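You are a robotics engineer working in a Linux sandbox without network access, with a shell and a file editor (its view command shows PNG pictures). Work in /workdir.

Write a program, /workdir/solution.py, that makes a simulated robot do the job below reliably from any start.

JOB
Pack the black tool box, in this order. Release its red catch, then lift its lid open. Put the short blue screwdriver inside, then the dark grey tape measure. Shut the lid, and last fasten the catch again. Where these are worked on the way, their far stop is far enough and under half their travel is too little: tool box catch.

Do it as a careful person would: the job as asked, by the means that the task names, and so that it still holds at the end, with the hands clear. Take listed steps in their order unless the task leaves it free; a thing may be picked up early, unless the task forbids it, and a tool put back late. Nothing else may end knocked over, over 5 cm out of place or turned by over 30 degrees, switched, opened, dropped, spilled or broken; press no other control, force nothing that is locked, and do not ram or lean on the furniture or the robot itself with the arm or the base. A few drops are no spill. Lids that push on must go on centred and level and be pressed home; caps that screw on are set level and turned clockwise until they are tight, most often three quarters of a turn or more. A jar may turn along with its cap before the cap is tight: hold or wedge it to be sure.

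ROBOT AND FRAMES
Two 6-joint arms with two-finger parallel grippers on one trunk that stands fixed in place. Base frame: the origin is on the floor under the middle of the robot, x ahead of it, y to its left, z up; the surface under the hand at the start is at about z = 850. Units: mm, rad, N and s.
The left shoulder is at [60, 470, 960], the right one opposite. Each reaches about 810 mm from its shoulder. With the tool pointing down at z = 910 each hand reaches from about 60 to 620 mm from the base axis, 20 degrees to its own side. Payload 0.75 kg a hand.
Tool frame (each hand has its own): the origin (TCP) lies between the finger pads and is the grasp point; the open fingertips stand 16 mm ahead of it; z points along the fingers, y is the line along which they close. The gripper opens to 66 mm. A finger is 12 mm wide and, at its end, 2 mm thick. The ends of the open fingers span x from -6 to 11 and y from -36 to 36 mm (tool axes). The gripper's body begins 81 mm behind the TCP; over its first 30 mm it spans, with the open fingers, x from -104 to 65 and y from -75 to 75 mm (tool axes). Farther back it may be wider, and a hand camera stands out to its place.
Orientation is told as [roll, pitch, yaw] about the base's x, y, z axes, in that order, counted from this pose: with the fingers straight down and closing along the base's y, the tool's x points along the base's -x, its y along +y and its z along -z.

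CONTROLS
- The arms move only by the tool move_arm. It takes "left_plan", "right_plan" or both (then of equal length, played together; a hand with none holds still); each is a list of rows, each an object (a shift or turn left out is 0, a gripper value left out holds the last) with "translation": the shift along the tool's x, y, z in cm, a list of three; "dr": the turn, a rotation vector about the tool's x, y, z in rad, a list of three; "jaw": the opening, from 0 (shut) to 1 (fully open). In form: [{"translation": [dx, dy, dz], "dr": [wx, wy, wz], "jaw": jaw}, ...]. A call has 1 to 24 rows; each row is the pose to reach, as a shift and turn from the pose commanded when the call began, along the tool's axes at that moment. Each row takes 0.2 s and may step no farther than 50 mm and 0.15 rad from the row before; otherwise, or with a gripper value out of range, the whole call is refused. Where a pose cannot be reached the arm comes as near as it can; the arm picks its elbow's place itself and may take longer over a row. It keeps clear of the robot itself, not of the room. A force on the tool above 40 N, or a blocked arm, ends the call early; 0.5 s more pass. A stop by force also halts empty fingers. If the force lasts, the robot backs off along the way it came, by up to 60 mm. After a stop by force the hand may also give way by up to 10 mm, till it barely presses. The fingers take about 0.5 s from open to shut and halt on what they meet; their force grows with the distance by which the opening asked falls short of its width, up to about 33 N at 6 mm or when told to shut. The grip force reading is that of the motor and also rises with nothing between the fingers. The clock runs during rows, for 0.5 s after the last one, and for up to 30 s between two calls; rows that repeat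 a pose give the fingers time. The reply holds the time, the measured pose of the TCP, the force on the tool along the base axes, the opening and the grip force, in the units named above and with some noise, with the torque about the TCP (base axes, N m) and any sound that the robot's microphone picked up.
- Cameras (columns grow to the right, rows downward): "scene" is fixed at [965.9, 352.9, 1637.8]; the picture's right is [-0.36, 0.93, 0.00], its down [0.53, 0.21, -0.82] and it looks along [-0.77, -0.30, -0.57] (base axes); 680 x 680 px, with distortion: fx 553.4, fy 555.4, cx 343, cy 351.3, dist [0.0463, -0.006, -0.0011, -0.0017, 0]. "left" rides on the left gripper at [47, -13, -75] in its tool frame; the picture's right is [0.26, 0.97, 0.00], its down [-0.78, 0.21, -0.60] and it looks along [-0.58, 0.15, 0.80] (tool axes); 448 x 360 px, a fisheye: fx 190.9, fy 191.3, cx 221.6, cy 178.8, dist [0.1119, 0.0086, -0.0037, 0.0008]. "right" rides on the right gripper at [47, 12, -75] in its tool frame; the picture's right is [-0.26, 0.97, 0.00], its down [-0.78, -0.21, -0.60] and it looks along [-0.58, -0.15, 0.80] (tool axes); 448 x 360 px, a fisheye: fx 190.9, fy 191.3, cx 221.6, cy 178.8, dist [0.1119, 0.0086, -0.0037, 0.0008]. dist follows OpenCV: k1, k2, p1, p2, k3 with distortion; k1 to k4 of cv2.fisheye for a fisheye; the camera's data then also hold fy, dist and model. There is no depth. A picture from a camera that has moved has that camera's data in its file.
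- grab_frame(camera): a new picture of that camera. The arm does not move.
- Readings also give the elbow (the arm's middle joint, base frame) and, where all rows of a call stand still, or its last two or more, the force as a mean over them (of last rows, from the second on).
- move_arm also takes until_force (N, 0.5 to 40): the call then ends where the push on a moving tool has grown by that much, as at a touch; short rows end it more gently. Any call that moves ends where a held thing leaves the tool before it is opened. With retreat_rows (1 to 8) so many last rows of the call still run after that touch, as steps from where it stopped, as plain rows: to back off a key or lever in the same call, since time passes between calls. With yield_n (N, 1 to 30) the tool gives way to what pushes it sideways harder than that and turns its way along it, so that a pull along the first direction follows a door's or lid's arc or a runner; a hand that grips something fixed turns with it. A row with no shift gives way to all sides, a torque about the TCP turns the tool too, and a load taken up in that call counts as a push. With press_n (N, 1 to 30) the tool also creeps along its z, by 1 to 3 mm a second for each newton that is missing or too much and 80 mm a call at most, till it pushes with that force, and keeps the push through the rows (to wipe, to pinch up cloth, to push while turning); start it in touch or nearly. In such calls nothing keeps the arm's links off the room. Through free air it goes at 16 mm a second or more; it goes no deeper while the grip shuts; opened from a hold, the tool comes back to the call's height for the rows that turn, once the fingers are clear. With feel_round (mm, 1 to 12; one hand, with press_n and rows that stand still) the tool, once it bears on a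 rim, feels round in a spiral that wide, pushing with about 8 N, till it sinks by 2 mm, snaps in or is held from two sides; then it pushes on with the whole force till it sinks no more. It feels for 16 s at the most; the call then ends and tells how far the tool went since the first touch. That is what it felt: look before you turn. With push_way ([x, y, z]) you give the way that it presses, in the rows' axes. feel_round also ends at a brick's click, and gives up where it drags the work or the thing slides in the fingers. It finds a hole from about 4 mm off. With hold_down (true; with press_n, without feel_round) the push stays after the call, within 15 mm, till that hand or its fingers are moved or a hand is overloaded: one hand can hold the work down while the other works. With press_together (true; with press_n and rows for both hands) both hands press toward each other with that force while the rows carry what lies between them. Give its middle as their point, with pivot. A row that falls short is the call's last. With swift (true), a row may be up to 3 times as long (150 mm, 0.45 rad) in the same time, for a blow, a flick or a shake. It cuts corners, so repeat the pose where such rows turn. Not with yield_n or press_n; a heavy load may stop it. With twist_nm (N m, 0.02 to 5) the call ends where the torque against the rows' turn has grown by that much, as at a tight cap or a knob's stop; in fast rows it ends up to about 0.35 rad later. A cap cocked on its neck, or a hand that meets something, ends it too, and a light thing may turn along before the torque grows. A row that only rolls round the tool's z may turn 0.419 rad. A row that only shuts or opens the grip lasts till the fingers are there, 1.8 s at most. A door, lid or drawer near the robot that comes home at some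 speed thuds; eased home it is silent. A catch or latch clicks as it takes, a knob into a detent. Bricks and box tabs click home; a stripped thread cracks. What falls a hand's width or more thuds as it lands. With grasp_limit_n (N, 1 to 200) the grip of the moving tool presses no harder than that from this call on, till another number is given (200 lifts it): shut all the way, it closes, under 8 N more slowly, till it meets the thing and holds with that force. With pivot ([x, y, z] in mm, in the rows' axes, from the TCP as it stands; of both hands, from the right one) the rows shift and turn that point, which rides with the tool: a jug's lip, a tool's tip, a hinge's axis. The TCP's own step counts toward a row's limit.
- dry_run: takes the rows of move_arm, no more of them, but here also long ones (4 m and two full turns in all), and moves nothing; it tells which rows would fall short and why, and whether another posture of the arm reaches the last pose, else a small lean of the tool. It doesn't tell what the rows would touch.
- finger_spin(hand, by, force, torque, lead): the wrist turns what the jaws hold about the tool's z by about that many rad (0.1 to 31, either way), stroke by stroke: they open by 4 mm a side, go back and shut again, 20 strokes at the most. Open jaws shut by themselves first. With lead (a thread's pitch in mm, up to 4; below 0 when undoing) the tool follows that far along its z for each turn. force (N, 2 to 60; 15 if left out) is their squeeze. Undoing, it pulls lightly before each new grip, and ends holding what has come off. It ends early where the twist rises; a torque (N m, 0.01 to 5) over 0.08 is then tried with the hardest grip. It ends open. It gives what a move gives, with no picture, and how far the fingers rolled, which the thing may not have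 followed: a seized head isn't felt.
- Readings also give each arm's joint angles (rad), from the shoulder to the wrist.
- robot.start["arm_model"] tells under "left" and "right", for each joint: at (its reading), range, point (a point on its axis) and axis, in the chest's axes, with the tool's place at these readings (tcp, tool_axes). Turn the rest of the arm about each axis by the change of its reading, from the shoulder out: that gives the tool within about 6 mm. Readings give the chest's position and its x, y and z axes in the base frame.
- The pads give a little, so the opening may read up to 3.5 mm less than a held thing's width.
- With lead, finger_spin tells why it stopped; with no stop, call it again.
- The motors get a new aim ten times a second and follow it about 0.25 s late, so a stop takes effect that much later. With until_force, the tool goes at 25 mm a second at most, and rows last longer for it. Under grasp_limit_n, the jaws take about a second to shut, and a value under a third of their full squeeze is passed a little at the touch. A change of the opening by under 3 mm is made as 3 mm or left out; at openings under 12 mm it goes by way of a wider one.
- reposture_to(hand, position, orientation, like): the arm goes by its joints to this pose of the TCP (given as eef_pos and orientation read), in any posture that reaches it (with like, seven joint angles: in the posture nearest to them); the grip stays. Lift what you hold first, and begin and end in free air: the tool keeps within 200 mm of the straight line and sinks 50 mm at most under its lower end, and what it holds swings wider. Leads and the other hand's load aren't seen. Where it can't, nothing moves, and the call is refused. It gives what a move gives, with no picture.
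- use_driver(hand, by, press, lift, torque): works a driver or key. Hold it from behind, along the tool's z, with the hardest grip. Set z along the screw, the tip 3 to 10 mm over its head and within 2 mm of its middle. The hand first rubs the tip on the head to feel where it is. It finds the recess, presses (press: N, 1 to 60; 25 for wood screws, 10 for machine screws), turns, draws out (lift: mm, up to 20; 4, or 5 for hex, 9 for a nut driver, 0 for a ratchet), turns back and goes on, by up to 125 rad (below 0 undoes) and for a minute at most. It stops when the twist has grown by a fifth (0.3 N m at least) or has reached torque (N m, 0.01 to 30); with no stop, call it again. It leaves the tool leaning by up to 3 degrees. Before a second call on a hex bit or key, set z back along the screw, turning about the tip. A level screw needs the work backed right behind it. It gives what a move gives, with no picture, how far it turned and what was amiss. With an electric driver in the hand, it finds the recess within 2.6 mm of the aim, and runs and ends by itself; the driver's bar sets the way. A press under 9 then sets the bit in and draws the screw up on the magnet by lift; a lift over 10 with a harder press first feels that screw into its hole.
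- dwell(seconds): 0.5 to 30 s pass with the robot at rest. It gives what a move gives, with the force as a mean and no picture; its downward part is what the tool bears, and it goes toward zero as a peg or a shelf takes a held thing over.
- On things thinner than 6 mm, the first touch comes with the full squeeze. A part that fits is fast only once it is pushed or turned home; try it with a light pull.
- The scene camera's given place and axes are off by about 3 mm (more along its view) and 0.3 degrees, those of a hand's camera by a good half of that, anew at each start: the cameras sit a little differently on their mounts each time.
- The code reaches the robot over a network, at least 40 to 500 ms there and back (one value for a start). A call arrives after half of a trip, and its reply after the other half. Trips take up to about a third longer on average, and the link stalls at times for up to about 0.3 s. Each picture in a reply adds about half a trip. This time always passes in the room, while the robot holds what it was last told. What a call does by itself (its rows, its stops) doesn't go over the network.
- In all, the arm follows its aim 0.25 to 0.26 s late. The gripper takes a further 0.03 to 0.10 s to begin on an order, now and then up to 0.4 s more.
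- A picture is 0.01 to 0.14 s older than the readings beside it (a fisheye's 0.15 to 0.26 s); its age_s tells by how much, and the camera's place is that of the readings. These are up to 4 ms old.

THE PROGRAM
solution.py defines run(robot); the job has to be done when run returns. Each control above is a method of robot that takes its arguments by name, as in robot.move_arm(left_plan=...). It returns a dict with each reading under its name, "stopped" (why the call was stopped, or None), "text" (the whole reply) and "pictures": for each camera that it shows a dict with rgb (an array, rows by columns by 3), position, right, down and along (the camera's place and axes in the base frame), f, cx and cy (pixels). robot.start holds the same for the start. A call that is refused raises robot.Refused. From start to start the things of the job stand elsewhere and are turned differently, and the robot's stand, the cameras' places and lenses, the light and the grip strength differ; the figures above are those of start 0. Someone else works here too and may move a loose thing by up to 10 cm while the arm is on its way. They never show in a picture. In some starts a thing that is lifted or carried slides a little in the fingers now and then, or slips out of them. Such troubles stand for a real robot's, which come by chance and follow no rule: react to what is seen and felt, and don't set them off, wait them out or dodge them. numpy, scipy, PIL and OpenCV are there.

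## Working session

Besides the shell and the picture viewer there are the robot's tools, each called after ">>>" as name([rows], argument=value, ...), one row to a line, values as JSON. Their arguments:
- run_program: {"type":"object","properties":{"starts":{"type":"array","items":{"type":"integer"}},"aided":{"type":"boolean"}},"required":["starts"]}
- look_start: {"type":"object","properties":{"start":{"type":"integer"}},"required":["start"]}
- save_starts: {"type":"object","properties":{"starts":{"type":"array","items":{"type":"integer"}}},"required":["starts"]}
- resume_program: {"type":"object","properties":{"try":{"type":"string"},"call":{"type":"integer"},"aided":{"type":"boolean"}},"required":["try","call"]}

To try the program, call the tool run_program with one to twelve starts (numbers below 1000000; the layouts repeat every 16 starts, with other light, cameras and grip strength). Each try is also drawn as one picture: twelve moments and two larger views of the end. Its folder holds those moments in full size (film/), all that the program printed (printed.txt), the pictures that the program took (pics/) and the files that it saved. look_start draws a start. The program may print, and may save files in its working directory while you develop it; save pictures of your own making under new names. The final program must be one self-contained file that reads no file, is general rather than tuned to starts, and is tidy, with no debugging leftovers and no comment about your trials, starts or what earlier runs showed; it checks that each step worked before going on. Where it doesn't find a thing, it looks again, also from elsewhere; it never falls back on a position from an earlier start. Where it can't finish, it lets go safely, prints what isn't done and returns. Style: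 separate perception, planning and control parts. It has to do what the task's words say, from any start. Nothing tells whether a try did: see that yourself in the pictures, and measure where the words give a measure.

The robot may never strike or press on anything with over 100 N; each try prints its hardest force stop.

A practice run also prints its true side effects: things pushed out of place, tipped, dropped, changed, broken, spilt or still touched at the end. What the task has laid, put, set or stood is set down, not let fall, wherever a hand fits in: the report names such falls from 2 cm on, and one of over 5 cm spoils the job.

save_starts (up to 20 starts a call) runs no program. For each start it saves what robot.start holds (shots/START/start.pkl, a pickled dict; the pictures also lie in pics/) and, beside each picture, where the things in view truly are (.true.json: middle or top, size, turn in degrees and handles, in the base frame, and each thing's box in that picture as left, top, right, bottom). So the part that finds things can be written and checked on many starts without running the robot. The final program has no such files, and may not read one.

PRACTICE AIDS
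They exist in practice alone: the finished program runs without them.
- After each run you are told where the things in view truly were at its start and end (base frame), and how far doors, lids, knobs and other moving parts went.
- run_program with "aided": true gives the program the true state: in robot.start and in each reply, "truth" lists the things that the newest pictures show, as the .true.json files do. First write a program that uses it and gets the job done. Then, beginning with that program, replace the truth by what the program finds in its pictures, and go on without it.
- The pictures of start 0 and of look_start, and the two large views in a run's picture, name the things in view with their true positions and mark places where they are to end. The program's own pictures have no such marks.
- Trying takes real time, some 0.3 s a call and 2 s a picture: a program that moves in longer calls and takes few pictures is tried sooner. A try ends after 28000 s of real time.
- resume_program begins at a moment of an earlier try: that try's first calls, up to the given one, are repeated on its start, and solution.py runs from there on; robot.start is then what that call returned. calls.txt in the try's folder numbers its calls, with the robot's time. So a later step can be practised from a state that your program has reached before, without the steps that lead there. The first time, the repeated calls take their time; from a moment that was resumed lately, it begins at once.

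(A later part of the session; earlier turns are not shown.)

```bash
cd /workdir/dev; cat p1_geometry.py p2a_camera.py p2b_world.py
```

```text
"""Pack the tool box: release the catch, open the lid, stow the screwdriver and the
tape measure, shut the lid and fasten the catch.

Parts: geometry, perception, planning, control, and the job that ties them together.
Lengths are in mm, angles in rad, and a pose is a 4 x 4 matrix.
"""
from collections import namedtuple
from functools import cached_property
from itertools import chain, product

import cv2
import numpy as np
from scipy import ndimage
from scipy.spatial.transform import Rotation

rad = np.radians
X, Y, Z = np.eye(3)
HANDS = ("left", "right")


def other(hand):
    return HANDS[hand == "left"]


def side_of(hand):
    return 1 if hand == "left" else -1


class Trouble(Exception):
    """A step could not be done or could not be confirmed."""


# ======================================================================================
# Geometry
# ======================================================================================

def unit(v):
    return np.asarray(v, float) / np.linalg.norm(v, axis=-1, keepdims=True)


def turn(axis, angle):
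    """Rotation matrix about a unit axis; an array of angles gives a stack of them."""
    k = np.cross(np.eye(3), axis)
    angle = np.asarray(angle, float)[..., None, None]
    return np.eye(3) + np.sin(angle) * k + (1 - np.cos(angle)) * (k @ k)


def pose(axes=np.eye(3), origin=(0, 0, 0)):
    T = np.zeros(np.shape(axes)[:-2] + (4, 4))
    T[..., :3, :3], T[..., :3, 3], T[..., 3, 3] = axes, origin, 1
    return T


def shift(*by):
    return pose(origin=np.ravel(by))


def inverse(T):
    return np.linalg.inv(T)


def place(T, points):
    return np.asarray(points, float) @ T[:3, :3].T + T[:3, 3]


def about(axis, point, angle):
    R = turn(axis, angle)
    return pose(R, point - R @ point)


def aimed(z, x):
    """Axes with z as given and x as near to the given direction as it can be."""
    z = unit(z)
    x = unit(x - z * np.dot(x, z))
    return np.stack([x, np.cross(z, x), z], 1)


DOWN = turn(Y, np.pi)


def rotvec(R):
    return Rotation.from_matrix(R).as_rotvec()


def apart(A, B):
    """Distance and angle between two poses."""
    return np.linalg.norm(A[:3, 3] - B[:3, 3]), np.linalg.norm(rotvec(A[:3, :3].T @ B[:3, :3]))


def line(A, B, step=10.0):
    """Poses along the straight way from A (left out) to B."""
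    spin, way = rotvec(A[:3, :3].T @ B[:3, :3]), B[:3, 3] - A[:3, 3]
    n = int(max(np.linalg.norm(way) / step, np.linalg.norm(spin) / 0.05)) + 1
    return [pose(A[:3, :3] @ Rotation.from_rotvec(spin * t).as_matrix(), A[:3, 3] + way * t)
            for t in np.arange(1, n + 1) / n]


class Block:
    """A cuboid between two corners, in some frame."""

    def __init__(self, low, high, frame=np.eye(4)):
        low, high = np.minimum(low, high), np.maximum(low, high)
        self.frame, self.half = frame @ shift((low + high) / 2), (high - low) / 2

    def local(self, points):
        return (points - self.frame[:3, 3]) @ self.frame[:3, :3]

    def corners(self):
        return place(self.frame, (np.indices((2, 2, 2)).reshape(3, -1).T * 2 - 1) * self.half)

    def distance(self, points):
        """How far points lie outside the block; below 0 inside."""
        axes, flat = self.frame[:3, :3].T, np.reshape(points, (-1, 3)).T
        d = np.abs(axes @ flat - axes @ self.frame[:3, 3:]) - self.half[:, None]
        outside = np.maximum(d, 0)
        distance = np.sqrt(np.einsum("ij,ij->j", outside, outside)) + np.minimum(d.max(0), 0)
        return distance.reshape(np.shape(points)[:-1])

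    def hides(self, eye, points):
        """Whether the sight line from the eye to each point passes through the block."""
        start = self.local(eye)
        way = self.local(points) - start + 1e-9
        a, b = (-(self.half - 0.3) - start) / way, (self.half - 0.3 - start) / way
        enter, leave = np.minimum(a, b).max(-1), np.maximum(a, b).min(-1)
        return (enter < leave) & (enter < 1) & (leave > 0)


# The tool box, in its own frame: origin under its middle, x out through the front, z up.
BENCH_Z = 850.0
BOX_HALF_DEPTH, BOX_HALF_LENGTH, BOX_RIM, BOX_TOP, BOX_WALL = 100.0, 200.0, 120.0, 148.0, 3.0
LID_HINGE, LID_STOP = np.array([-104.0, 0, 119]), rad(105)
HANDLE_Z, HANDLE_HALF_LENGTH, HANDLE_RADIUS = 184.0, 60.0, 6.0
CATCH_PIVOT, CATCH_STOP = np.array([100.0, 0, 89]), rad(70)
TAB_LOW, TAB_HIGH = np.array([112.0, -19, 106]), np.array([135.0, -13, 132])


def lid_turn(angle):
    return about(-Y, LID_HINGE, angle)


def catch_turn(angle):
    return about(X, CATCH_PIVOT, angle)


def box_walls(frame=np.eye(4)):
    d, l, w = BOX_HALF_DEPTH, BOX_HALF_LENGTH, BOX_WALL
    return ([Block([s * d, -l, 0], [s * (d - w), l, BOX_RIM], frame) for s in (1, -1)]
            + [Block([-d, s * l, 0], [d, s * (l - w), BOX_RIM], frame) for s in (1, -1)])


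def box_block(bottom, top, frame=np.eye(4)):
    return Block([-BOX_HALF_DEPTH, -BOX_HALF_LENGTH, bottom], [BOX_HALF_DEPTH, BOX_HALF_LENGTH, top], frame)


def in_box(box, point):
    x, y, _ = place(inverse(box), point)
    return abs(x) < BOX_HALF_DEPTH and abs(y) < BOX_HALF_LENGTH


FULL_GAP, FINGER_TIP = 66.0, 16.0


def open_gap(width, play=22.0):
    """The opening with which the fingers pass a thing."""
    return min(width + play, FULL_GAP)


class Kinematics:
    """One arm: pan, shoulder, elbow, forearm roll, wrist pitch and wrist roll.

    Pan and both rolls count counter-clockwise for either arm.
    """

    MOVING = [0, 1, 3, 4, 5, 6]

    def __init__(self, hand, start):
        model = start["arm_model"][hand]
        chest = pose(np.transpose(start["chest axes"]), start["chest position"])
        point, axis = np.array(model["point"]), np.array(model["axis"])
        self.hand = hand
        self.shoulder = place(chest, point[1])
        upper, fore = point[3] - point[1], point[5] - point[3]
        self.lengths = np.linalg.norm([upper, fore, model["tcp"] - point[5]], axis=1)
        self.signs = np.sign([axis[0, 2], 1, 1, axis[4] @ fore, 1, axis[6] @ np.array(model["tool_axes"])[2]])
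        self.crank = np.arctan2(upper @ np.cross(axis[1], Z), upper[2]) - model["at"][1]
        limits = np.sort(np.array(model["range"])[self.MOVING] * self.signs[:, None], 1)
        self.low, self.high = limits.T

    def read(self, reply):
        return np.array(reply[self.hand + "_joint angles"])[self.MOVING] * self.signs

    def links(self, q):
        """Elbow, wrist and tool pose for one posture or a stack of them."""
        q = np.asarray(q)
        pan = turn(Z, q[..., 0])
        elbow = self.shoulder + (pan @ turn(Y, q[..., 1] + self.crank))[..., 2] * self.lengths[0]
        fore = pan @ turn(Y, q[..., 1] + q[..., 2])
        wrist = elbow + fore[..., 2] * self.lengths[1]
        axes = fore @ turn(Z, q[..., 3]) @ turn(Y, q[..., 4]) @ turn(Z, q[..., 5])
        return elbow, wrist, pose(axes, wrist + axes[..., 2] * self.lengths[2])

    def tool(self, q):
        return self.links(q)[2]

    def posture(self, T):
        """Joint angles for tool poses, elbow up and wrist bent forward; NaN out of reach."""
        upper, fore, hand = self.lengths
        w = T[..., :3, 3] - hand * T[..., :3, 2] - self.shoulder
        d = np.linalg.norm(w, axis=-1)
        d = np.where(d < upper + fore - 0.1, d, np.nan)
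        pan, lean = np.arctan2(w[..., 1], w[..., 0]), np.arctan2(np.hypot(w[..., 0], w[..., 1]), w[..., 2])
        first = lean - np.arccos((upper ** 2 + d ** 2 - fore ** 2) / (2 * upper * d)) - self.crank
        second = lean + np.arccos((fore ** 2 + d ** 2 - upper ** 2) / (2 * fore * d))
        M = np.swapaxes(turn(Z, pan) @ turn(Y, second), -1, -2) @ T[..., :3, :3]
        return np.stack([pan, first, second - first, np.arctan2(M[..., 1, 2], M[..., 0, 2]),
                         np.arccos(np.clip(M[..., 2, 2], -1, 1)), np.arctan2(M[..., 2, 1], -M[..., 2, 0])], -1)


# ======================================================================================
# Perception: pictures
# ======================================================================================

def finger_outline(gap, side):
    """Corners of one finger's hull in the tool frame."""
    rings = [(16, -3, 9, 0, 2.5), (-15, -12, 18, 0, 15), (-45, -21, 27, 3, 27), (-60, -25, 31, 4, 28),
             (-80, -20, 26, 4, 28)]
    return np.array([[x, side * (gap / 2 + y), z] for z, x0, x1, y0, y1 in rings
                     for x in (x0, x1) for y in (y0, y1)], float)


class View:
    """A picture with its lens and nominal place, the state of the arm that carries the camera,
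    and blocks that stand for the arms in the way."""

    def __init__(self, name, picture, screens=(), tool=None, q=None, gap=None, load=()):
        self.name, self.lens, self.screens, self.q = name, picture, screens, q
        self.frame = pose(np.stack([picture[k] for k in ("right", "down", "along")], 1), picture["position"])
        self.rgb = np.asarray(picture["rgb"], np.float32)
        height, width = self.rgb.shape[:2]
        self.usable = np.zeros((height, width), np.uint8)
        self.usable[2:-2, 2:-2] = 1
        self.mount = None if tool is None else inverse(tool) @ self.frame
        if tool is not None:
            self._mask_hand(gap, load)
        self._slopes = {}

    def _mask_hand(self, gap, load):
        """Leaves out the fingers and what they hold, the gripper's body and the fisheye's dark corners."""
        rows, cols = np.indices(self.usable.shape)
        rays = self.rays(np.stack([cols, rows], -1))
        hidden = (rays[..., 2] < np.cos(rad(61.5))) | (rays @ self.mount[2, :3] < 0.17)
        hidden = hidden.astype(np.uint8)
        fingers = [finger_outline(gap, side)[k:k + 8] for side in (1, -1) for k in range(0, 16, 4)]
        for corners in fingers + [load] * (len(load) > 0):
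            hull = self.project(place(inverse(self.mount), corners))
            cv2.fillConvexPoly(hidden, cv2.convexHull(np.round(hull).astype(np.int32)), 1)
        self.usable[cv2.dilate(hidden, np.ones((9, 9), np.uint8)) > 0] = 0

    def project(self, points):
        """Pixels of points given in the camera's frame."""
        x, y, z = np.moveaxis(points, -1, 0)
        k = self.lens["dist"]
        if self.lens["model"] == "fisheye":
            r = np.hypot(x, y) + 1e-9
            t = np.minimum(np.arctan2(r, z), 1.7)
            scale = t * np.polyval([k[3], k[2], k[1], k[0], 1], t * t) / r
            a, b = x * scale, y * scale
        else:
            x, y = x / np.maximum(z, 1), y / np.maximum(z, 1)
            r2 = np.minimum(x * x + y * y, 2)
            scale = np.polyval([k[4], k[1], k[0], 1], r2)
            a = x * scale + 2 * k[2] * x * y + k[3] * (r2 + 2 * x * x)
            b = y * scale + k[2] * (r2 + 2 * y * y) + 2 * k[3] * x * y
        return np.stack([self.lens["f"] * a + self.lens["cx"], self.lens["fy"] * b + self.lens["cy"]], -1)

    def rays(self, pixels):
        """Unit directions of pixels in the camera's frame."""
        focal, k = np.array([self.lens["f"], self.lens["fy"]]), self.lens["dist"]
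        flat = (np.asarray(pixels, float) - [self.lens["cx"], self.lens["cy"]]) / focal
        if self.lens["model"] == "fisheye":
            r = np.linalg.norm(flat, axis=-1, keepdims=True) + 1e-9
            table = np.linspace(0, 1.7, 400)
            t = np.interp(r, table * np.polyval([k[3], k[2], k[1], k[0], 1], table ** 2), table)
            return np.concatenate([flat * np.sin(t) / r, np.cos(t)], -1)
        ray = np.concatenate([flat, np.ones(flat.shape[:-1] + (1,))], -1)
        for _ in range(6):
            ray[..., :2] += (pixels - self.project(ray)) / focal
        return unit(ray)

    def channel(self, kind):
        """Log brightness or redness, both nearly free of exposure."""
        r, g, b = np.moveaxis(self.rgb, -1, 0)
        if kind == "red":
            return np.clip((r - np.maximum(g, 0.9 * b)) / (r + 40), 0, 0.3) * 3
        return np.log((r + g + b) / 3 + 20)

    def slopes(self, kind):
        if kind not in self._slopes:
            image = self.channel(kind)
            self._slopes[kind] = [ndimage.gaussian_filter(image, 1.0, order=o) * self.usable for o in ((0, 1), (1, 0))]
        return self._slopes[kind]

    @cached_property
    def colours(self):
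        """How far each pixel looks blue, olive, red and dark, from 0 to 1, with the colour cast taken out."""
        smooth = ndimage.gaussian_filter(self.rgb, (0.6, 0.6, 0))
        grey, warmth = smooth.mean(2), np.log((smooth[..., 0] + 10) / (smooth[..., 2] + 10))
        clipped = smooth.max(2) > 240
        sound = (grey > 12) & ~clipped
        low, high, bench = np.percentile(grey[sound], [30, 70, 85])
        neutrals = [sound & (grey <= low), sound & (grey >= high)]
        warmth -= np.interp(grey, [np.median(grey[n]) for n in neutrals], [np.median(warmth[n]) for n in neutrals])
        return {"blue": ramp(warmth, -0.18, -0.36), "red": ramp(self.channel("red"), 0.15, 0.55),
                "olive": ramp(warmth, 0.06, 0.15) * ramp(warmth, 0.6, 0.45) * ramp(grey, 190, 160),
                "dark": ramp(grey / max(bench, 160), 0.75, 0.55),
                "streak": ramp(np.abs(np.log((grey + 10) / (cv2.medianBlur(grey.astype(np.uint8), 21) + 10.0))), 0.05, 0.25)}


def ramp(values, none, full):
    return np.clip((values - none) / (full - none), 0, 1)


def sample(image, pixels):
    return ndimage.map_coordinates(image, [pixels[..., 1], pixels[..., 0]], order=1, cval=0, output=float)


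# ======================================================================================
# Perception: where the box is, and where the hands truly are
# ======================================================================================

BODY, LID, CATCH = range(3)
Marks = namedtuple("Marks", "point along outward part")


def block_edges(block, eye, part, outline_only=False):
    """Points on the edges of a block that face the eye; outward is set on its outline."""
    marks, axes = [], block.frame[:3, :3].T
    for a in range(3):
        b, c = (a + 1) % 3, (a + 2) % 3
        for first, second in [(s * axes[b], t * axes[c]) for s in (1, -1) for t in (1, -1)]:
            middle = block.frame[:3, 3] + first * block.half[b] + second * block.half[c]
            facing = [(eye - middle) @ normal > 0 for normal in (first, second)]
            if not any(facing) or (outline_only and all(facing)):
                continue
            steps = np.arange(-block.half[a] + 2, block.half[a] - 1, 2.0)
            outward = 0 * first if all(facing) else first + second
            marks += [(middle + axes[a] * s, axes[a], outward, part) for s in steps]
    return marks


def rod_edges(start, end, radius, eye, part):
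    along = unit(np.subtract(end, start))
    side = unit(np.cross(along, eye - start))
    return [(start + along * s + side * radius * k, along, 0 * side, part)
            for k in (1, -1) for s in np.arange(0, np.linalg.norm(np.subtract(end, start)), 2.0)]


def part_frames(lid, catch):
    return np.stack([np.eye(4), lid_turn(lid), catch_turn(catch)])


def box_marks(eye, lid, catch, with_tab=True):
    """The box's edges that can be seen from the eye, each in the frame of its own part."""
    frames = part_frames(lid, catch)
    lid_eye, catch_eye = (place(inverse(frames[part]), eye) for part in (LID, CATCH))
    if lid < rad(2):
        solids = [box_block(0, BOX_TOP)]
        marks = block_edges(solids[0], eye, BODY)
    else:
        solids = [box_block(0, BOX_RIM), box_block(BOX_RIM, BOX_TOP, frames[LID])]
        marks = block_edges(solids[0], eye, BODY) + block_edges(box_block(BOX_RIM, BOX_TOP), lid_eye, LID)
    end, bend = HANDLE_HALF_LENGTH, 14
    marks += rod_edges(np.array([0, bend - end, HANDLE_Z]), [0, end - bend, HANDLE_Z], HANDLE_RADIUS, lid_eye, LID)
    for y in (end, -end):
        marks += rod_edges(np.array([0, y, BOX_TOP + 3]), [0, y, HANDLE_Z - bend], HANDLE_RADIUS, lid_eye, LID)
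    if with_tab:
        marks += block_edges(Block(TAB_LOW, TAB_HIGH), catch_eye, CATCH, outline_only=True)
    marks = Marks(*map(np.array, zip(*marks)))
    points = carried(frames, marks.part, marks.point)
    return pick(marks, ~np.any([solid.hides(eye, points) for solid in solids], 0))


def pick(marks, which):
    return Marks(*(field[which] for field in marks))


def carried(frames, part, points):
    return np.einsum("nij,nj->ni", frames[part, :3, :3], points) + frames[part, :3, 3]


def edge_candidates(view, pixels, normal, darker_inside, red, reach, count=8):
    """For each mark, the strongest picture edges across it: their offsets and weights."""
    offsets = np.arange(-reach, reach + 0.25, 0.5)
    probe = pixels[:, None] + offsets[:, None] * normal[:, None]
    gx, gy = (sample(g, probe) for g in view.slopes("grey"))
    if red.any():
        gx[red], gy[red] = (-sample(g, probe[red]) for g in view.slopes("red"))
    signed = gx * normal[:, :1] + gy * normal[:, 1:]
    across, along = np.abs(signed), np.abs(gx * normal[:, 1:] - gy * normal[:, :1])
    before, after = np.roll(across, 1, 1), np.roll(across, -1, 1)
    peak = (across > before) & (across >= after) & (across > 0.012)
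    peak[:, [0, -1]] = False
    weight = peak * across / (across + 0.03) * np.clip(1 - (2 * along / (across + 1e-6)) ** 2, 0, 1)
    weight *= np.where(darker_inside[:, None] & (signed < 0), np.where(red, 0, 0.6)[:, None], 1)
    exact = offsets + 0.25 * (after - before) / np.maximum(2 * across - after - before, 1e-9)
    best = np.argsort(-weight, 1)[:, :count]
    return np.take_along_axis(exact, best, 1), np.take_along_axis(weight, best, 1)


def best_alignment(slope, offset, weight, worth, prior, reach, tries, spread):
    """The step, in units of the prior's deviation, that lays most marks on picture edges.

    slope gives each mark's motion in pixels per unit step. Many random steps are scored,
    and the best are refined under a tolerance that narrows.
    """
    grid, rows = np.arange(-reach, reach + 0.25, 0.5), np.arange(len(slope))
    rng, size = np.random.default_rng(0), slope.shape[1]
    steps = np.vstack([np.zeros((1, size)), rng.normal(size=(tries, size)) * spread])

    def cells(steps):
        return np.clip(np.round((steps @ slope.T + reach) * 2).astype(int), 0, len(grid) - 1)

    for tolerance, keep in ((5, 200), (3, 100), (2, 40), (1.2, 10), (1, 1)) if tries else ((1.2, 1),):
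        tolerance = min(tolerance, reach / 4 + 0.3)
        pull = weight[:, :, None] * np.exp(-0.5 * ((offset[:, :, None] - grid) / tolerance) ** 2)
        target, pull = np.take_along_axis(offset, pull.argmax(1), 1), pull.max(1)
        pull[:, [0, -1]] = 0
        score = pull[rows, cells(steps)] @ worth - 0.5 * ((steps + prior) ** 2).sum(1)
        steps = steps[np.argsort(-score)[:keep]]
        for _ in range(4):
            at = cells(steps)
            w = pull[rows, at] * worth / tolerance ** 2
            information = (slope.T * w[:, None, :]) @ slope + np.eye(size)
            steps = np.linalg.solve(information, ((w * target[rows, at]) @ slope - prior)[..., None])[..., 0]
    return steps[0], information[0], pull[rows, cells(steps)][0]


Fit = namedtuple("Fit", "state spread share score surprise")


class World:
    """A Kalman estimate of the box's pose, its lid and catch angles, the offsets between each
    arm's joint readings and its true joint angles, and the error of each camera's mount."""

    BOX, LID_ANGLE, CATCH_ANGLE = slice(0, 4), 4, 5
    OFFSETS = {"left": slice(6, 12), "right": slice(12, 18)}
    MOUNTS = {"left": slice(18, 24), "right": slice(24, 30), "scene": slice(30, 36)}

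    def __init__(self, kinematics):
        self.kinematics = kinematics
        self.state, self.spread = np.zeros(36), np.zeros((36, 36))
        self.assume(self.BOX, [0, 0, BENCH_Z, 0], [1, 1, 1, 1])
        self.assume(self.LID_ANGLE, 0, 1e-4)
        self.assume(self.CATCH_ANGLE, 0, rad(1))
        self.assume(self.MOUNTS["scene"], 0, [4, 4, 6] + [rad(0.35)] * 3)
        for hand in HANDS:
            self.assume(self.MOUNTS[hand], 0, [1, 1, 1.5] + [rad(0.2)] * 3)
            self.spread[self.OFFSETS[hand], self.OFFSETS[hand]] = self._offset_prior(kinematics[hand])

    @staticmethod
    def _offset_prior(kinematics):
        """Joint offsets may turn the hand by degrees, but shift a hanging tool only a little."""
        q = rad([0, 0, 90, 0, 90, 0])
        slope = (kinematics.tool(q + 1e-4 * np.eye(6))[:, :3, 3] - kinematics.tool(q)[:3, 3]).T / 1e-4
        return inverse(np.diag(rad([2, 1.5, 1.5, 5, 3, 3]) ** -2.0) + slope.T @ slope / 8.0 ** 2)

    def assume(self, where, value, deviation):
        """Sets part of the state afresh."""
        index = np.atleast_1d(np.arange(len(self.state))[where])
        self.state[index] = value
        self.spread[index, :] = self.spread[:, index] = 0
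        self.spread[index, index] = np.square(deviation)

    def loosen(self, where, deviation):
        index = np.atleast_1d(np.arange(len(self.state))[where])
        self.spread[index, index] += np.square(deviation)

    def box(self, state=None):
        x, y, z, yaw = (self.state if state is None else state)[self.BOX]
        return pose(turn(Z, yaw), [x, y, z])

    @property
    def lid(self):
        return self.state[self.LID_ANGLE]

    @property
    def catch(self):
        return self.state[self.CATCH_ANGLE]

    def offsets(self, hand):
        return self.state[self.OFFSETS[hand]]

    def camera(self, view, state=None):
        """The true pose of a view's camera."""
        state = self.state if state is None else state
        error = state[self.MOUNTS[view.name]]
        frame = view.frame
        if view.name in HANDS:
            frame = self.kinematics[view.name].tool(view.q + state[self.OFFSETS[view.name]]) @ view.mount
        return frame @ pose(Rotation.from_rotvec(error[3:]).as_matrix(), error[:3])

    def box_to_camera(self, view, state=None):
        return inverse(self.camera(view, state)) @ self.box(state)

    def _pixels(self, view, state, part, points):
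        frames = self.box_to_camera(view, state) @ part_frames(state[self.LID_ANGLE], state[self.CATCH_ANGLE])
        return view.project(carried(frames, part, points))

    def _measure(self, view, state, reach, with_tab):
        """The marks in one view, evenly spaced in the picture, and the edges found across them."""
        eye = inverse(self.box_to_camera(view, state))[:3, 3]
        marks = box_marks(eye, state[self.LID_ANGLE], state[self.CATCH_ANGLE], with_tab)
        pixels, ahead, outside = (self._pixels(view, state, marks.part, marks.point + step)
                                  for step in (0, marks.along, marks.outward))
        stride = 2 * np.linalg.norm(ahead - pixels, axis=1)
        keep = np.diff(np.floor(np.cumsum(stride) / 4), prepend=0) > 0
        near = cv2.dilate(view.usable, np.ones((reach, reach), np.uint8)) if reach > 20 else view.usable
        keep &= sample(near, pixels) > 0.99
        points = carried(self.box(state) @ part_frames(state[self.LID_ANGLE], state[self.CATCH_ANGLE]), marks.part, marks.point)
        for screen in view.screens:
            keep &= ~screen.hides(view.frame[:3, 3], points)
        marks, pixels = pick(marks, keep), pixels[keep]
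        normal = unit((ahead[keep] - pixels)[:, ::-1] * [1, -1])
        side = ((outside[keep] - pixels) * normal).sum(1)
        normal[side < 0] *= -1
        return marks, pixels, normal, edge_candidates(view, pixels, normal, side != 0, marks.part == CATCH, reach)

    def fit(self, views, with_tab=True, tries=4000):
        """Aligns the box's model with the edges in the views; None if too little of it shows."""
        used = np.zeros(len(self.state), bool)
        used[:6] = True
        for view in views:
            used[self.MOUNTS[view.name]] = True
            if view.name in HANDS:
                used[self.OFFSETS[view.name]] = True
        root = np.linalg.cholesky(self.spread[np.ix_(used, used)])
        basis = np.linalg.solve(root, self.spread[used]).T
        total = np.zeros(used.sum())
        for reach, count, spread in ((44, tries, 1.0), (12, tries // 4, 0.25), (5, 0, 0), (4, 0, 0)):
            state, found = self.state + basis @ total, []
            for view in views:
                marks, pixels, normal, (offset, weight) = self._measure(view, state, reach, with_tab)
                slope = [((self._pixels(view, state + 0.01 * b, marks.part, marks.point) - pixels) * normal).sum(1)
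                         for b in basis.T]
                found.append((100 * np.transpose(slope), offset, weight, np.where(marks.part == CATCH, 1.5, 0.5)))
            slope, offset, weight, worth = map(np.concatenate, zip(*found))
            if len(slope) < 30:
                return None
            step, information, hit = best_alignment(slope, offset, weight, worth, total, reach, count, spread)
            total = total + step
        spread = self.spread - basis @ (np.eye(len(total)) - inverse(information)) @ basis.T
        return Fit(self.state + basis @ total, spread, np.mean(hit > 0.15), hit @ worth, np.linalg.norm(total))

    def accept(self, fit):
        self.state, self.spread = fit.state.copy(), fit.spread.copy()

    def agreement(self, view, state, tolerance=3.0, with_tab=False):
        """How many of the model's marks lie near a picture edge, and how many are in view."""
        offset, weight = self._measure(view, state, int(2 * tolerance + 1), with_tab)[3]
        return (weight * np.exp(-0.5 * (offset / tolerance) ** 2)).max(1, initial=0).sum(), len(weight)

    def on_level(self, view, pixels, z):
        """Where the sight lines of pixels meet the level plane at height z."""
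        camera = self.camera(view)
        rays = view.rays(pixels) @ camera[:3, :3].T
        return camera[:3, 3] + rays * (z - camera[2, 3]) / np.minimum(rays[..., 2:], -1e-6)

    def find_box(self, view):
        """Searches a view for the box: where it was last seen, and with every red spot tried as the
        catch's tab and the box turned every way about it."""
        labels, count = ndimage.label((ndimage.gaussian_filter(view.channel("red"), 0.7) > 0.5) & (view.usable > 0))
        tab = place(catch_turn(self.catch), (TAB_LOW + TAB_HIGH) / 2)
        guesses = [(np.inf, self.state[self.BOX].copy())]
        for label in range(1, count + 1):
            pixels = np.argwhere(labels == label)[:, ::-1]
            spot = self.on_level(view, pixels.mean(0), BENCH_Z + tab[2])
            area = len(pixels) * (np.linalg.norm(spot - view.frame[:3, 3]) / view.lens["f"]) ** 2
            r, g, b = view.rgb[labels == label].mean(0)
            if not (40 < area < 1500 and 0 < spot[0] < 750 and abs(spot[1]) < 450 and g - b < 0.4 * (r - g)):
                continue
            for yaw in rad(np.arange(-180, 180, 3.0)):
                state = self.state.copy()
                state[self.BOX] = [*(spot - turn(Z, yaw) @ tab)[:2], BENCH_Z, yaw]
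                guesses.append((self.agreement(view, state, 4.0)[0], state[self.BOX]))
        before, fits = Fit(self.state.copy(), self.spread.copy(), 0, 0, 0), []
        for _, guess in sorted(guesses, key=lambda g: -g[0])[:6]:
            self.assume(self.BOX, guess, [10, 10, 1, rad(3)])
            fits.append(self.fit([view], tries=1000))
            self.accept(before)
        return max(filter(None, fits), key=lambda fit: fit.score, default=None)
```

```bash
cd /workdir/dev; cat p2c_things.py p3a_planning.py p3b_strokes.py
```

```text
# ======================================================================================
# Perception: the loose things and the catch, by laying painted models over the picture
# ======================================================================================

Part = namedtuple("Part", "points paint outward", defaults=[np.zeros(3)])
Grip = namedtuple("Grip", "entry pick hold width cost")
Shape = namedtuple("Shape", "parts grips")
Item = namedtuple("Item", "name hand colour patch shapes")
Sighting = namedtuple("Sighting", "frame shape quality visible")


def ring(count=16):
    angles = np.arange(count) * 2 * np.pi / count
    return np.stack([np.cos(angles), np.sin(angles)], 1)


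def turned(profile, height):
    """A body of revolution round a level axis along x, from its (x, radius) profile."""
    return np.array([[x, r * c, height + r * s] for x, r in profile for c, s in ring()])


def slab(outline, faces):
    """An upright slab from its (x, z) outline and the y of its two faces."""
    return np.array([[x, y, z] for x, z in outline for y in faces])


def grips_across(point, width, pitches, rolls, cost=0.0):
    """Grips across a thing's x axis at a point, with the fingertips kept off the ground. Each has the tool's pose
    in the thing's frame as the fingers close, and its pose once the thing has rolled square between them."""
    grips = []
    for roll, pitch, flip in product(rad(rolls), rad(pitches), (0, np.pi)):
        hold = pose(turn(Y, pitch) @ turn(Z, flip) @ DOWN, point)
        pick = about(X, point, roll) @ hold
        lowest = place(pick, [[x, y, FINGER_TIP] for x in (-3, 9) for y in (-open_gap(width) / 2, open_gap(width) / 2)])[:, 2].min()
        back = shift(0, 0, max(1.5 - lowest, 0) / pick[2, 2])
        strain = (roll / rad(12)) ** 2 + (pitch / rad(25)) ** 2
        grips.append(Grip(pick @ back, pick @ back, hold @ back, width, cost + min(strain, 4 + strain / 4)))
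    return grips


def grips_on_rim(radius, height):
    """Grips on the round end of a disc that is wider than the jaws: the open fingers come down beside it
    and slide onto it as far as it lets them."""
    grips = []
    for bearing, pitch, flip in product(rad([0, -20, 20]), rad([16, 30]), (0, np.pi)):
        axes = turn(Y, pitch) @ turn(Z, flip) @ DOWN
        entry, hold = (pose(turn(Z, bearing)) @ pose(axes, [out, 0, height]) for out in (radius + 4, radius / 2))
        grips.append(Grip(entry, hold, hold, FULL_GAP - 2, (bearing / rad(25)) ** 2 + (pitch / rad(25)) ** 2))
    return grips


def screwdriver():
    """Its frame lies on the ground under the handle's thickest part, with x toward the tip.
    Close to a wall only its shank can be got at."""
    axis = 16.5
    parts = [Part(turned([(-12, 16.7), (8, 16.7), (21, 13)], axis), "rubber"),
             Part(turned([(-20, 7), (-17, 13), (-12, 16.5)], axis), "blue", -X),
             Part(turned([(21, 12.5), (33, 12.5)], axis), "blue", X), Part(turned([(33, 3), (73, 2.5)], axis), "steel", X)]
    pitches = (0, -20, 20, -40, 40)
    grips = (grips_across(axis * Z, 33.0, pitches, (0, -12, 12, -24, 24))
             + grips_across(axis * Z + 52 * X, 6.0, pitches, (0, -15, 15, -30, 30, -42, 42), cost=6))
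    return Item("screwdriver", "left", "blue", 1200, [Shape(parts, grips)])


def tape_measure():
    """Its frame lies on the ground under its middle; it stands on its base, or lies on a face with x toward its top."""
    outline = np.vstack([ring(20) * 33.5 + [0, 33.5], [[36, 0], [-36, 0]]])
    label = ring() * 26.5 + [0, 33.5]
    case = [Part(slab(outline, (-14.5, 14.5)), "olive"), Part(slab(label, (-14.5, -16)), "bright", -Y),
            Part(slab(label, (14.5, 16)), "bright", Y)]
    button = Part(slab([(12, 65), (15, 68), (29, 54), (27, 51)], (-8, 8)), "bright", unit([1, 0, 1]))
    pitches = (0, -15, 15, -30, 30, -45, 45)
    grips = (grips_across(42 * Z, 32.0, pitches, (0,))
             + grips_across(52 * Z, 32.0, pitches, (0, -12, 12, -24, 24), cost=0.5))
    laid = pose(aimed(X, Y), [-33.5, 0, 16])
    flat = [Part(place(laid, part.points), part.paint, laid[:3, :3] @ part.outward) for part in case]
    return Item("tape measure", "right", "olive", 8000, [Shape(case + [button], grips), Shape(flat, grips_on_rim(33.5, 20))])


def shape_points(shape):
    return np.vstack([part.points for part in shape.parts])


class Canvas:
    """Scores painted models against one view: each paint earns where the picture bears it out."""

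    def __init__(self, view, camera, colour, hidden=None):
        self.view, self.to_camera, seen = view, inverse(camera), view.colours
        own, dark = seen[colour], seen["dark"]
        gains = {"none": (0, 0 * own), "surround": (0, -own), colour: (1, 2 * own - 1), "bright": (0.2, 0.2 - own),
                 "rubber": (0.3, 0.6 * dark - 0.3 - own), "steel": (0.7, seen["streak"] - 0.3 - own)}
        self.usable = view.usable > 0 if hidden is None else (view.usable > 0) & ~hidden
        self.index = {paint: k for k, paint in enumerate(gains)}
        self.most = np.array([most for most, _ in gains.values()])
        self.gains = np.stack([gain * self.usable for _, gain in gains.values()], -1)

    def score(self, parts, frame):
        """What the model earns, the most that its visible part could earn, and the most of the whole."""
        seen = [place(self.to_camera @ frame, part.points) for part in parts]
        hulls = np.split(self.view.project(np.vstack(seen)), np.cumsum([len(points) for points in seen])[:-1])
        border = 4 * self.view.lens["f"] / np.linalg.norm(seen[0].mean(0))
        low, high = np.floor(np.vstack(hulls).min(0) - border).astype(int), np.ceil(np.vstack(hulls).max(0) + border).astype(int)
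        first, last = np.maximum(low, 0), np.minimum(high, self.usable.shape[::-1])
        if (last <= first).any() or (high - low).max() > 500:
            return 0.0, 0.0, 1.0
        paints = np.zeros((high - low)[::-1], np.uint8)
        hulls = [cv2.convexHull(np.round((hull - low) * 16).astype(np.int32)) for hull in hulls]
        cv2.polylines(paints, hulls, True, self.index["surround"], int(2 * border) + 1, shift=4)
        eye = inverse(self.to_camera @ frame)[:3, 3]
        in_front = np.sign([eye @ part.outward - (part.points @ part.outward).min() for part in parts])
        for k in np.argsort(in_front * np.arange(len(parts))):
            cv2.fillConvexPoly(paints, hulls[k], self.index[parts[k].paint], shift=4)
        window = np.s_[first[1]:last[1], first[0]:last[0]]
        inside = paints[first[1] - low[1]:last[1] - low[1], first[0] - low[0]:last[0] - low[0]]
        earned = np.take_along_axis(self.gains[window], inside[..., None], 2).sum()
        return earned, self.most[inside][self.usable[window]].sum(), self.most[paints].sum()


def climb(score, start, coarsest, finest):
    """Pattern search over x, y and yaw, with steps that shrink between two sizes in mm."""
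    best, value, size = start, score(start), coarsest
    for _ in range(40):
        steps = size * np.diag([1, 1, rad(2)])
        tried = [best + step for step in (*steps, *-steps)]
        values = [score(t) for t in tried]
        if max(values) > value:
            best, value = tried[np.argmax(values)], max(values)
        elif size <= finest:
            break
        else:
            size /= 2
    return best


def hidden_by_box(world, view, height):
    """The pixels whose sight lines meet the box or an arm before they sink to a height."""
    rows, cols = np.indices(view.usable.shape)[:, ::4, ::4]
    points = world.on_level(view, np.stack([cols, rows], -1) + 1.5, BENCH_Z + height)
    blocks = [*box_walls(world.box()), box_block(BOX_RIM, BOX_TOP, world.box() @ lid_turn(world.lid)), *view.screens]
    hidden = np.any([block.hides(world.camera(view)[:3, 3], points) for block in blocks], 0)
    return hidden.repeat(4, 0).repeat(4, 1)[:view.usable.shape[0], :view.usable.shape[1]]


def sightings(world, view, item):
    """Every place on the bench or in the box where the item's model fits the view, the best first."""
    camera, height = world.camera(view), shape_points(item.shapes[0])[:, 2].max() / 2
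    canvas = Canvas(view, camera, item.colour, hidden_by_box(world, view, height))
    labels, count = ndimage.label((view.colours[item.colour] > 0.5) & canvas.usable)
    found = []
    for label in 1 + np.flatnonzero(np.bincount(labels.ravel())[1:] > 8):
        pixels = np.argwhere(labels == label)[:, ::-1]
        spot = world.on_level(view, pixels.mean(0), BENCH_Z + height)
        distance = np.linalg.norm(spot - camera[:3, 3])
        area = len(pixels) * (distance / view.lens["f"]) ** 2
        steep = camera[2, 3] - spot[2] > 0.45 * distance
        if not (steep and item.patch / 25 < area < item.patch and 120 < spot[0] < 700 and abs(spot[1]) < 750):
            continue
        ground = BENCH_Z + BOX_WALL * in_box(world.box(), spot)
        for shape in item.shapes:
            def frame(at):
                return pose(turn(Z, at[2]), [at[0], at[1], ground])

            def score(at):
                return canvas.score(shape.parts, frame(at))[0]

            anchors = [part.points.mean(0) for part in shape.parts if part.paint == item.colour]
            starts = [max((np.r_[(spot - turn(Z, yaw) @ anchor)[:2], yaw] for anchor in anchors
                           for yaw in rad(sector + np.array([0, 15, 30]))), key=score) for sector in range(0, 360, 45)]
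            rough = sorted((climb(score, start, 6, 3) for start in starts), key=score)
            at = max((climb(score, start, 1.5, 0.75) for start in rough[-2:]), key=score)
            earned, visible, whole = canvas.score(shape.parts, frame(at))
            if earned > 0.3 * whole and visible > 0.45 * whole:
                found.append((earned * distance ** 2, Sighting(frame(at), shape, earned / visible, visible / whole)))
    return [sighting for _, sighting in sorted(found, key=lambda f: -f[0])]


def seen_again(found, earlier):
    """The best of the sightings if it shows the thing lying as it did earlier, else None."""
    for sighting in found[:1]:
        distance, angle = apart(sighting.frame, earlier.frame)
        if sighting.shape is earlier.shape and distance < 20 and angle < rad(25):
            return sighting
    return None


def catch_angle(world, view):
    """The catch's angle by its red tab; None if the view doesn't show it."""
    canvas, tab = Canvas(view, world.camera(view), "red"), [Part(Block(TAB_LOW, TAB_HIGH).corners(), "red")]
    angles = np.arange(-rad(8), CATCH_STOP + rad(8), rad(1))
    scores = np.array([canvas.score(tab, world.box() @ catch_turn(angle)) for angle in angles])
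    best = scores[:, 0].argmax()
    earned, visible, whole = scores[best]
    return angles[best] if earned > 0.3 * visible and visible > 0.4 * whole else None


# ======================================================================================
# Planning: what the arms can reach, and ways between postures
# ======================================================================================

MAST = Block([-250, -45, BENCH_Z], [-150, 55, 1700])
BENCH = Block([-500, -1500, 0], [1500, 1500, BENCH_Z])
BENCH_THINGS = Block([180, -1500, 0], [1500, 1500, BENCH_Z + 45])
BOX_AREA = Block([150, -380, BENCH_Z], [650, 380, BENCH_Z + 200])
BACK_CORNERS = [Block([690, side * 330, BENCH_Z], [1200, side * 1200, 1500]) for side in (1, -1)]


def hand_blocks(hand, frame=np.eye(4)):
    """The gripper's body in the tool frame: rail, motor, bracket, fisheye and wrist."""
    y = -12 if hand == "left" else 12
    return [Block(low, high, frame) for low, high in (
        ([-35, -76, -107], [30, 76, -80]), ([-60, -22, -142], [20, 22, -107]), ([-112, -24, -146], [-58, 24, -100]),
        ([30, y - 11, -98], [65, y + 11, -74]), ([-42, -42, -215], [42, 42, -142]))]


def surface_points(block, spacing=18):
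    grid = np.stack(np.meshgrid(*[np.linspace(-h, h, int(2 * h / spacing) + 2) for h in block.half]), -1).reshape(-1, 3)
    return place(block.frame, grid[np.isclose(np.abs(grid), block.half).any(1)])


BODY_POINTS = {hand: np.vstack([surface_points(block) for block in hand_blocks(hand)]) for hand in HANDS}


# Balls that cover the arm: share of the way from the elbow to the shoulder and to the wrist, side offset, radius.
LINK_BALLS = np.array([(t, 0, 0, 35) for t in (0.3, 0.4, 0.5, 0.6)] + [(0.2, 0, 0, 45), (0, -0.17, 0, 50)]
                      + [(0, t, side, 21) for t in (-0.08, 0, 0.08, 0.16) for side in (-31, 0, 31)]
                      + [(0, t, 0, 23) for t in np.arange(0.24, 0.67, 0.06)]
                      + [(0, t, 0, 43) for t in (0.75, 0.87)] + [(0, 1, 0, 34)])


def finger_points(gap):
    rings = np.concatenate([finger_outline(gap, side).reshape(-1, 4, 3) for side in (1, -1)], 1)
    return np.concatenate([np.linspace(a, b, 4) for a, b in zip(rings, rings[1:])]).reshape(-1, 3)


def arm_blocks(kinematics, q):
    """An arm at rest, as an obstacle for the other."""
    elbow, wrist, tool = kinematics.links(q)
    blocks = hand_blocks(kinematics.hand, tool) + [Block([-25, -60, -80], [30, 60, 16], tool),
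                                                   Block([-75, -75, -110], [75, 75, 30], shift(kinematics.shoulder))]
    for a, b in ((kinematics.shoulder, elbow), (elbow, wrist)):
        frame = pose(aimed(b - a, np.cross(b - a, Z) + 1e-6 * X), a)
        blocks.append(Block([-50, -40, -60], [50, 40, np.linalg.norm(b - a) + 20], frame))
    return blocks


def box_obstacles(box, lid, floor=True):
    """The box's walls and floor, and its lid with the handle."""
    top = box @ lid_turn(lid)
    r, end = HANDLE_RADIUS, HANDLE_HALF_LENGTH + HANDLE_RADIUS
    return box_walls(box) + [box_block(0, BOX_WALL, box)] * floor + [
        box_block(BOX_RIM, BOX_TOP, top), Block([-r, -end, BOX_TOP], [r, end, HANDLE_Z + r], top)]


def catch_obstacle(box):
    return Block([BOX_HALF_DEPTH, -60, 75], [TAB_HIGH[0], 16, BOX_TOP], box)


Station = namedtuple("Station", "poses cost obstacles")
Stroke = namedtuple("Stroke", "cost hand postures")


class Planner:
    """Tests postures of one arm and finds clear ways between them. Postures are true joint angles."""

    def __init__(self, kinematics, world):
        self.kinematics, self.world, self.hand = kinematics, world, kinematics.hand

    def ease(self, q):
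        """The least angle left to a joint's stop, a straight elbow or a straight wrist; below 0 is out of reach."""
        read = q - self.world.offsets(self.hand)
        low = np.maximum(self.kinematics.low + rad(3), rad([-150, -90, 28, -160, 16, -180]))
        high = np.minimum(self.kinematics.high - rad(3), rad([150, 90, 160, 160, 180, 180]))
        return np.nan_to_num(np.minimum(read - low, high - read).min(-1), nan=-np.pi)

    def clearance(self, q, obstacles, gap=FULL_GAP, load=()):
        """The room left round the arm in each posture. gap None leaves the fingers out;
        load holds points of a carried thing, in the tool frame."""
        elbow, wrist, tool = self.kinematics.links(np.atleast_2d(q))
        own = np.vstack([BODY_POINTS[self.hand], np.reshape(load, (-1, 3))] + ([] if gap is None else [finger_points(gap)]))
        across = unit(np.cross(Z, wrist - self.kinematics.shoulder))
        upper, fore, sideways, radius = LINK_BALLS.T[:, :, None]
        balls = (elbow[:, None] + upper * (self.kinematics.shoulder - elbow)[:, None]
                 + fore * (wrist - elbow)[:, None] + sideways * across[:, None])
        points = own @ np.swapaxes(tool[:, :3, :3], 1, 2) + tool[:, None, :3, 3]
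        middles, reach = points.mean(1), np.linalg.norm(own - own.mean(0), axis=1).max()
        room = np.min([(block.distance(balls) - radius.T).min(1) for block in obstacles], 0)
        for block in sorted(obstacles, key=lambda block: block.distance(middles[0])):
            near = (block.distance(middles) - reach < room) & (room > -20)
            if near.any():
                room[near] = np.minimum(room[near], block.distance(points[near]).min(1))
        return room

    def strain(self, q, obstacles, gap=FULL_GAP, load=(), room=14.0):
        """A cost for each posture that grows near the arm's limits, as the elbow straightens, and near obstacles."""
        ease = self.ease(q)
        cost = 3 * np.maximum(1 - ease / rad(20), 0) ** 2 + (np.maximum(rad(85) - q[:, 2], 0) / rad(30)) ** 2
        reached = ease > 0
        if reached.any():
            tight = np.maximum(1 - self.clearance(q[reached], obstacles, gap, load) / room, 0)
            cost[reached] += np.where(tight < 0.8, 8 * tight ** 2, np.inf)
        return np.where(reached, cost, np.inf)

    def stroke(self, stations, gap=FULL_GAP, load=(), room=14.0, near=None, stiffness=1.0):
        """Picks one tool pose at each station so that the whole is cheap and smooth,
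        beginning near a posture if one is given."""
        chains, totals = np.reshape([] if near is None else near, (1, -1 if near is not None else 0, 6)), np.zeros(1)
        for station in stations:
            q = self.kinematics.posture(station.poses)
            cost = station.cost + self.strain(q, station.obstacles, gap, load, room)
            q, cost = q[np.isfinite(cost)], cost[np.isfinite(cost)]
            if len(q) == 0:
                return Stroke(np.inf, self.hand, None)
            steps = np.zeros((1, len(q)))
            if chains.shape[1]:
                steps = (((q - chains[:, -1, None]) / rad(12)) ** 2).sum(-1) * (stiffness if station is stations[0] else 1)
            best = (totals[:, None] + steps).argmin(0)
            totals = totals[best] + steps[best, np.arange(len(q))] + cost
            chains = np.concatenate([chains[best], q[:, None]], 1)
        return Stroke(totals.min() / len(stations), self.hand, chains[totals.argmin(), -len(stations):])

    def way(self, start, goal, obstacles, gap=FULL_GAP, load=()):
        """Postures from start to goal with good room round the arm, or as much as the two ends have.
        With a load, a low and plain way counts for more than a wide berth."""
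        ends = self.clearance([start, goal], obstacles, gap, load)
        tips = self.kinematics.tool([start, goal])[:, :3, 3]
        plain, search = self._plain, self._search
        for find, room, slack in ([(plain, 30, 3), (plain, 22, 3), (plain, 15, 4), (search, 15, 6)] if len(load) else
                                  [(plain, 30, 3), (search, 30, 3), (plain, 15, 6), (search, 15, 6)]):
            def clear(a, b):
                q = np.linspace(a, b, int(np.abs((b - a) * [600, 600, 400, 250, 250, 150]).max() / 15) + 2)
                from_ends = np.linalg.norm(self.kinematics.tool(q)[:, None, :3, 3] - tips, axis=2)
                need = np.minimum(room, (ends - slack + 0.15 * np.maximum(from_ends - 30, 0)).min(1))
                return all((self.clearance(q[k::4], obstacles, gap, load) >= need[k::4]).all()
                           for k in range(min(4, len(q))))

            route = find(start, goal, clear)
            if route:
                return route[1:]
        raise Trouble(f"no clear way for the {self.hand} arm")

    def _plain(self, start, goal, clear):
        """The straight way, or one with a single corner that is no higher than it has to be."""
        if clear(start, goal):
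            return [start, goal]
        low, high = sorted((start, goal), key=lambda q: self.kinematics.tool(q)[2, 3])
        tools = self.kinematics.tool(np.linspace(high, low, 6))
        tools[:, 2, 3] = tools[0, 2, 3]
        shifts = [shift(x, 0, up) for x in (0, -50, 50, -100) for up in (0, 20)]
        corners = self.kinematics.posture(np.concatenate([aside @ tools[1:] for aside in shifts]))
        for via in corners[self.ease(corners) > 0]:
            if clear(start, via) and clear(via, goal):
                return [start, via, goal]
        return None

    def _search(self, start, goal, clear):
        """Grows a tree of clear moves from either end until the two can be joined."""
        rng, trees = np.random.default_rng(0), ([[start]], [[goal]])
        for attempt in range(400):
            mine, theirs = trees[attempt % 2], trees[1 - attempt % 2]
            branch = mine[rng.integers(len(mine))]
            step = rng.normal(size=6) * rad([18, 14, 16, 18, 18, 18]) + rad([0, -8, -6, 0, 4, 0])
            via = branch[-1] + rng.uniform(0.3, 1) * (step + rng.uniform(0, 0.4) * (theirs[0][0] - branch[-1]))
            if self.ease(via) > 0 and clear(via, branch[-1]):
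                mine.append(branch + [via])
                for twig in sorted(theirs, key=lambda b: np.abs(b[-1] - via).sum())[:2]:
                    if clear(via, twig[-1]):
                        route = mine[-1] + twig[::-1]
                        return self._tightened(route[::-1] if attempt % 2 else route, clear)
        return None

    @staticmethod
    def _tightened(route, clear):
        """Drops the corners of a way that aren't needed and draws the others in."""
        for _ in range(4):
            for k in range(len(route) - 2, 0, -1):
                before, after = route[k - 1], route[k + 1]
                nearer = 0.7 * route[k] + 0.15 * (before + after)
                if clear(before, after):
                    del route[k]
                elif clear(before, nearer) and clear(nearer, after):
                    route[k] = nearer
        return route


# ======================================================================================
# Planning: strokes on the catch and the lid
# ======================================================================================

CATCH_GAP, HANDLE_GAP, FORK_GAP = 44.0, 40.0, 56.0
HANDOVER, LID_SAG = rad(25), 10.0
SIGHTING_POSES = [([0, 260, 290], [0, 0, -60]), ([-110, 60, 260], [0, 0, -30]), ([-130, 30, 230], [-30, -20, 0]),
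                  ([-60, 290, 260], [-20, 0, -70]), ([60, 320, 220], [-30, 0, -100])]
RELEASE_PLAY, HIGH_HOVER, LOW_HOVER = 14.0, 120.0, 55.0


def choices(*ranges):
    """Every combination of the values, as one flat array for each range."""
    return [grid.ravel() for grid in np.meshgrid(*ranges, indexing="ij")]


def catch_stations(box, start, end, obstacles):
    """One finger's inner face sweeps the tab from one angle to another and a little beyond.

    The hand slants toward the side that the tab swings to, and leans away from the box.
    """
    slant, lean, flip = choices(rad(np.arange(20, 61, 5)), rad(np.arange(-4, 57, 4)), [0, np.pi])
    axes = turn(X, slant) @ turn(Y, lean + np.pi) @ turn(Z, flip)
    cost = ((slant - rad(42)) / rad(20)) ** 2 + ((lean - rad(25)) / rad(30)) ** 2
    way = np.sign(end - start)
    to_tip = axes[:, :, 2] * FINGER_TIP + turn(X, slant) @ Y * way * CATCH_GAP / 2

    def station(angle, off, back=0.0):
        skew = np.clip(way * (slant - angle), 0, 1)
        z = 119 - 7 * np.minimum(skew / rad(20), 1)
        y = (TAB_HIGH if way > 0 else TAB_LOW)[1] + way * (off + np.minimum((TAB_HIGH[2] - z) * np.tan(skew), 18))
        tip = place(catch_turn(angle), np.stack([np.full_like(y, 125), y, z], 1))
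        return Station(box @ pose(axes, tip - to_tip - back * axes[:, :, 2]), cost, obstacles)

    return ([station(start, 10, 35), station(start, 10)] + [station(angle, 0) for angle in np.linspace(start, end, 6)]
            + [station(end, -5), station(end, 8), station(end, 8, 35)])


def end_of(box, hand):
    """The sign of the box's y at the end that is nearer to a hand."""
    return np.sign(box[1, 1]) * side_of(hand)


def lid_stations(box, grips, cost, angles, fixtures, back):
    """The hand comes up to the lid, goes round with it, and draws back."""
    def station(angle, back=0.0):
        obstacles = fixtures + box_obstacles(box, angle)[:-1]
        return Station(box @ lid_turn(angle) @ grips @ shift(0, 0, -back), cost, obstacles)

    steps = np.linspace(*angles, int(abs(angles[1] - angles[0]) / rad(11)) + 2)
    return [station(steps[0], back)] + [station(angle) for angle in steps] + [station(steps[-1], back)]


def handle_stations(box, hand, angles, fixtures):
    """The fingers pinch the handle's bar, which may roll between them as the lid swings."""
    end = end_of(box, hand)
    roll, lean, flip = choices(rad(np.arange(-50, 31, 10)), rad(np.arange(0, 51, 10)), [np.pi / 2, -np.pi / 2])
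    grips = pose(turn(-Y, roll) @ turn(-X, end * lean + np.pi) @ turn(Z, flip), [0, end * 20, HANDLE_Z])
    cost = ((roll + rad(15)) / rad(40)) ** 2 + (lean / rad(70)) ** 2
    return lid_stations(box, grips, cost, angles, fixtures, 50)


def handle_angle(tool):
    """The lid's angle when its handle is in the tool. The height tells it even if the box has slid."""
    back, up = -LID_HINGE[0], HANDLE_Z - LID_HINGE[2]
    height = tool[2, 3] - BENCH_Z - LID_HINGE[2]
    return max(np.arcsin(min(height / np.hypot(back, up), 1)) - np.arctan2(up, back), 0)


def fork_stations(box, hand, angles, fixtures):
    """The open fingers lie over and under the lid's edge near a front corner, and it rests on one of them."""
    end = end_of(box, hand)
    swivel, tilt, flip = choices(rad(np.arange(-30, 91, 10)), rad([-14, -7, 0, 7, 14]), [np.pi / 2, -np.pi / 2])
    axes = turn(Z, -end * swivel) @ turn(X, end * np.pi / 2 + tilt) @ turn(Z, flip + np.pi / 2)
    grips = pose(axes, [55, end * 155, (BOX_RIM + BOX_TOP) / 2]) @ shift(0, 0, -33)
    cost = (tilt / rad(12)) ** 2 + (swivel / rad(90)) ** 2
    return lid_stations(box, grips, cost, angles, fixtures, 65)


def look_station(point, distance, obstacles):
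    """The hand points at a spot from above."""
    bearing, tilt, yaw = choices(rad(np.arange(0, 360, 45)), rad([0, 12, 25]), rad(np.arange(0, 360, 30)))
    poses = pose(turn(Z, bearing) @ turn(Y, tilt) @ turn(Z, yaw - bearing) @ DOWN, point) @ shift(0, 0, -distance)
    return Station(poses, (tilt / rad(20)) ** 2, obstacles)


def pick_stations(frame, grip, obstacles):
    """Along the fingers to a grip, and then straight up."""
    poses = [grip.entry @ shift(0, 0, -back) for back in (HIGH_HOVER, LOW_HOVER, 0)] + [grip.pick, shift(0, 0, 70) @ grip.pick]
    return [Station(frame @ T[None], 0, obstacles) for T in poses]


def stow_stations(box, hand, grip, obstacles):
    """Straight down into the hand's own half of the open box, till the thing it holds meets the floor."""
    yaw, x, y = choices(rad(np.arange(0, 360, 15)), [-30, -10, 10, 30, 50], [60, 90, 120, 150])
    spots = box @ pose(turn(Z, yaw), np.stack([x, end_of(box, hand) * y, 0 * x], 1)) @ grip
    return [Station(shift(0, 0, z) @ spots, ((y - 105) / 80) ** 2, obstacles) for z in (BOX_RIM + 40, 80, BOX_WALL + 2)]


def bounding_block(shape, frame):
    points = shape_points(shape)
    return Block(points.min(0), points.max(0), frame)


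def load_points(shape, grip):
    """A held thing's surface in the tool frame."""
    return surface_points(bounding_block(shape, inverse(grip)), 25)
```

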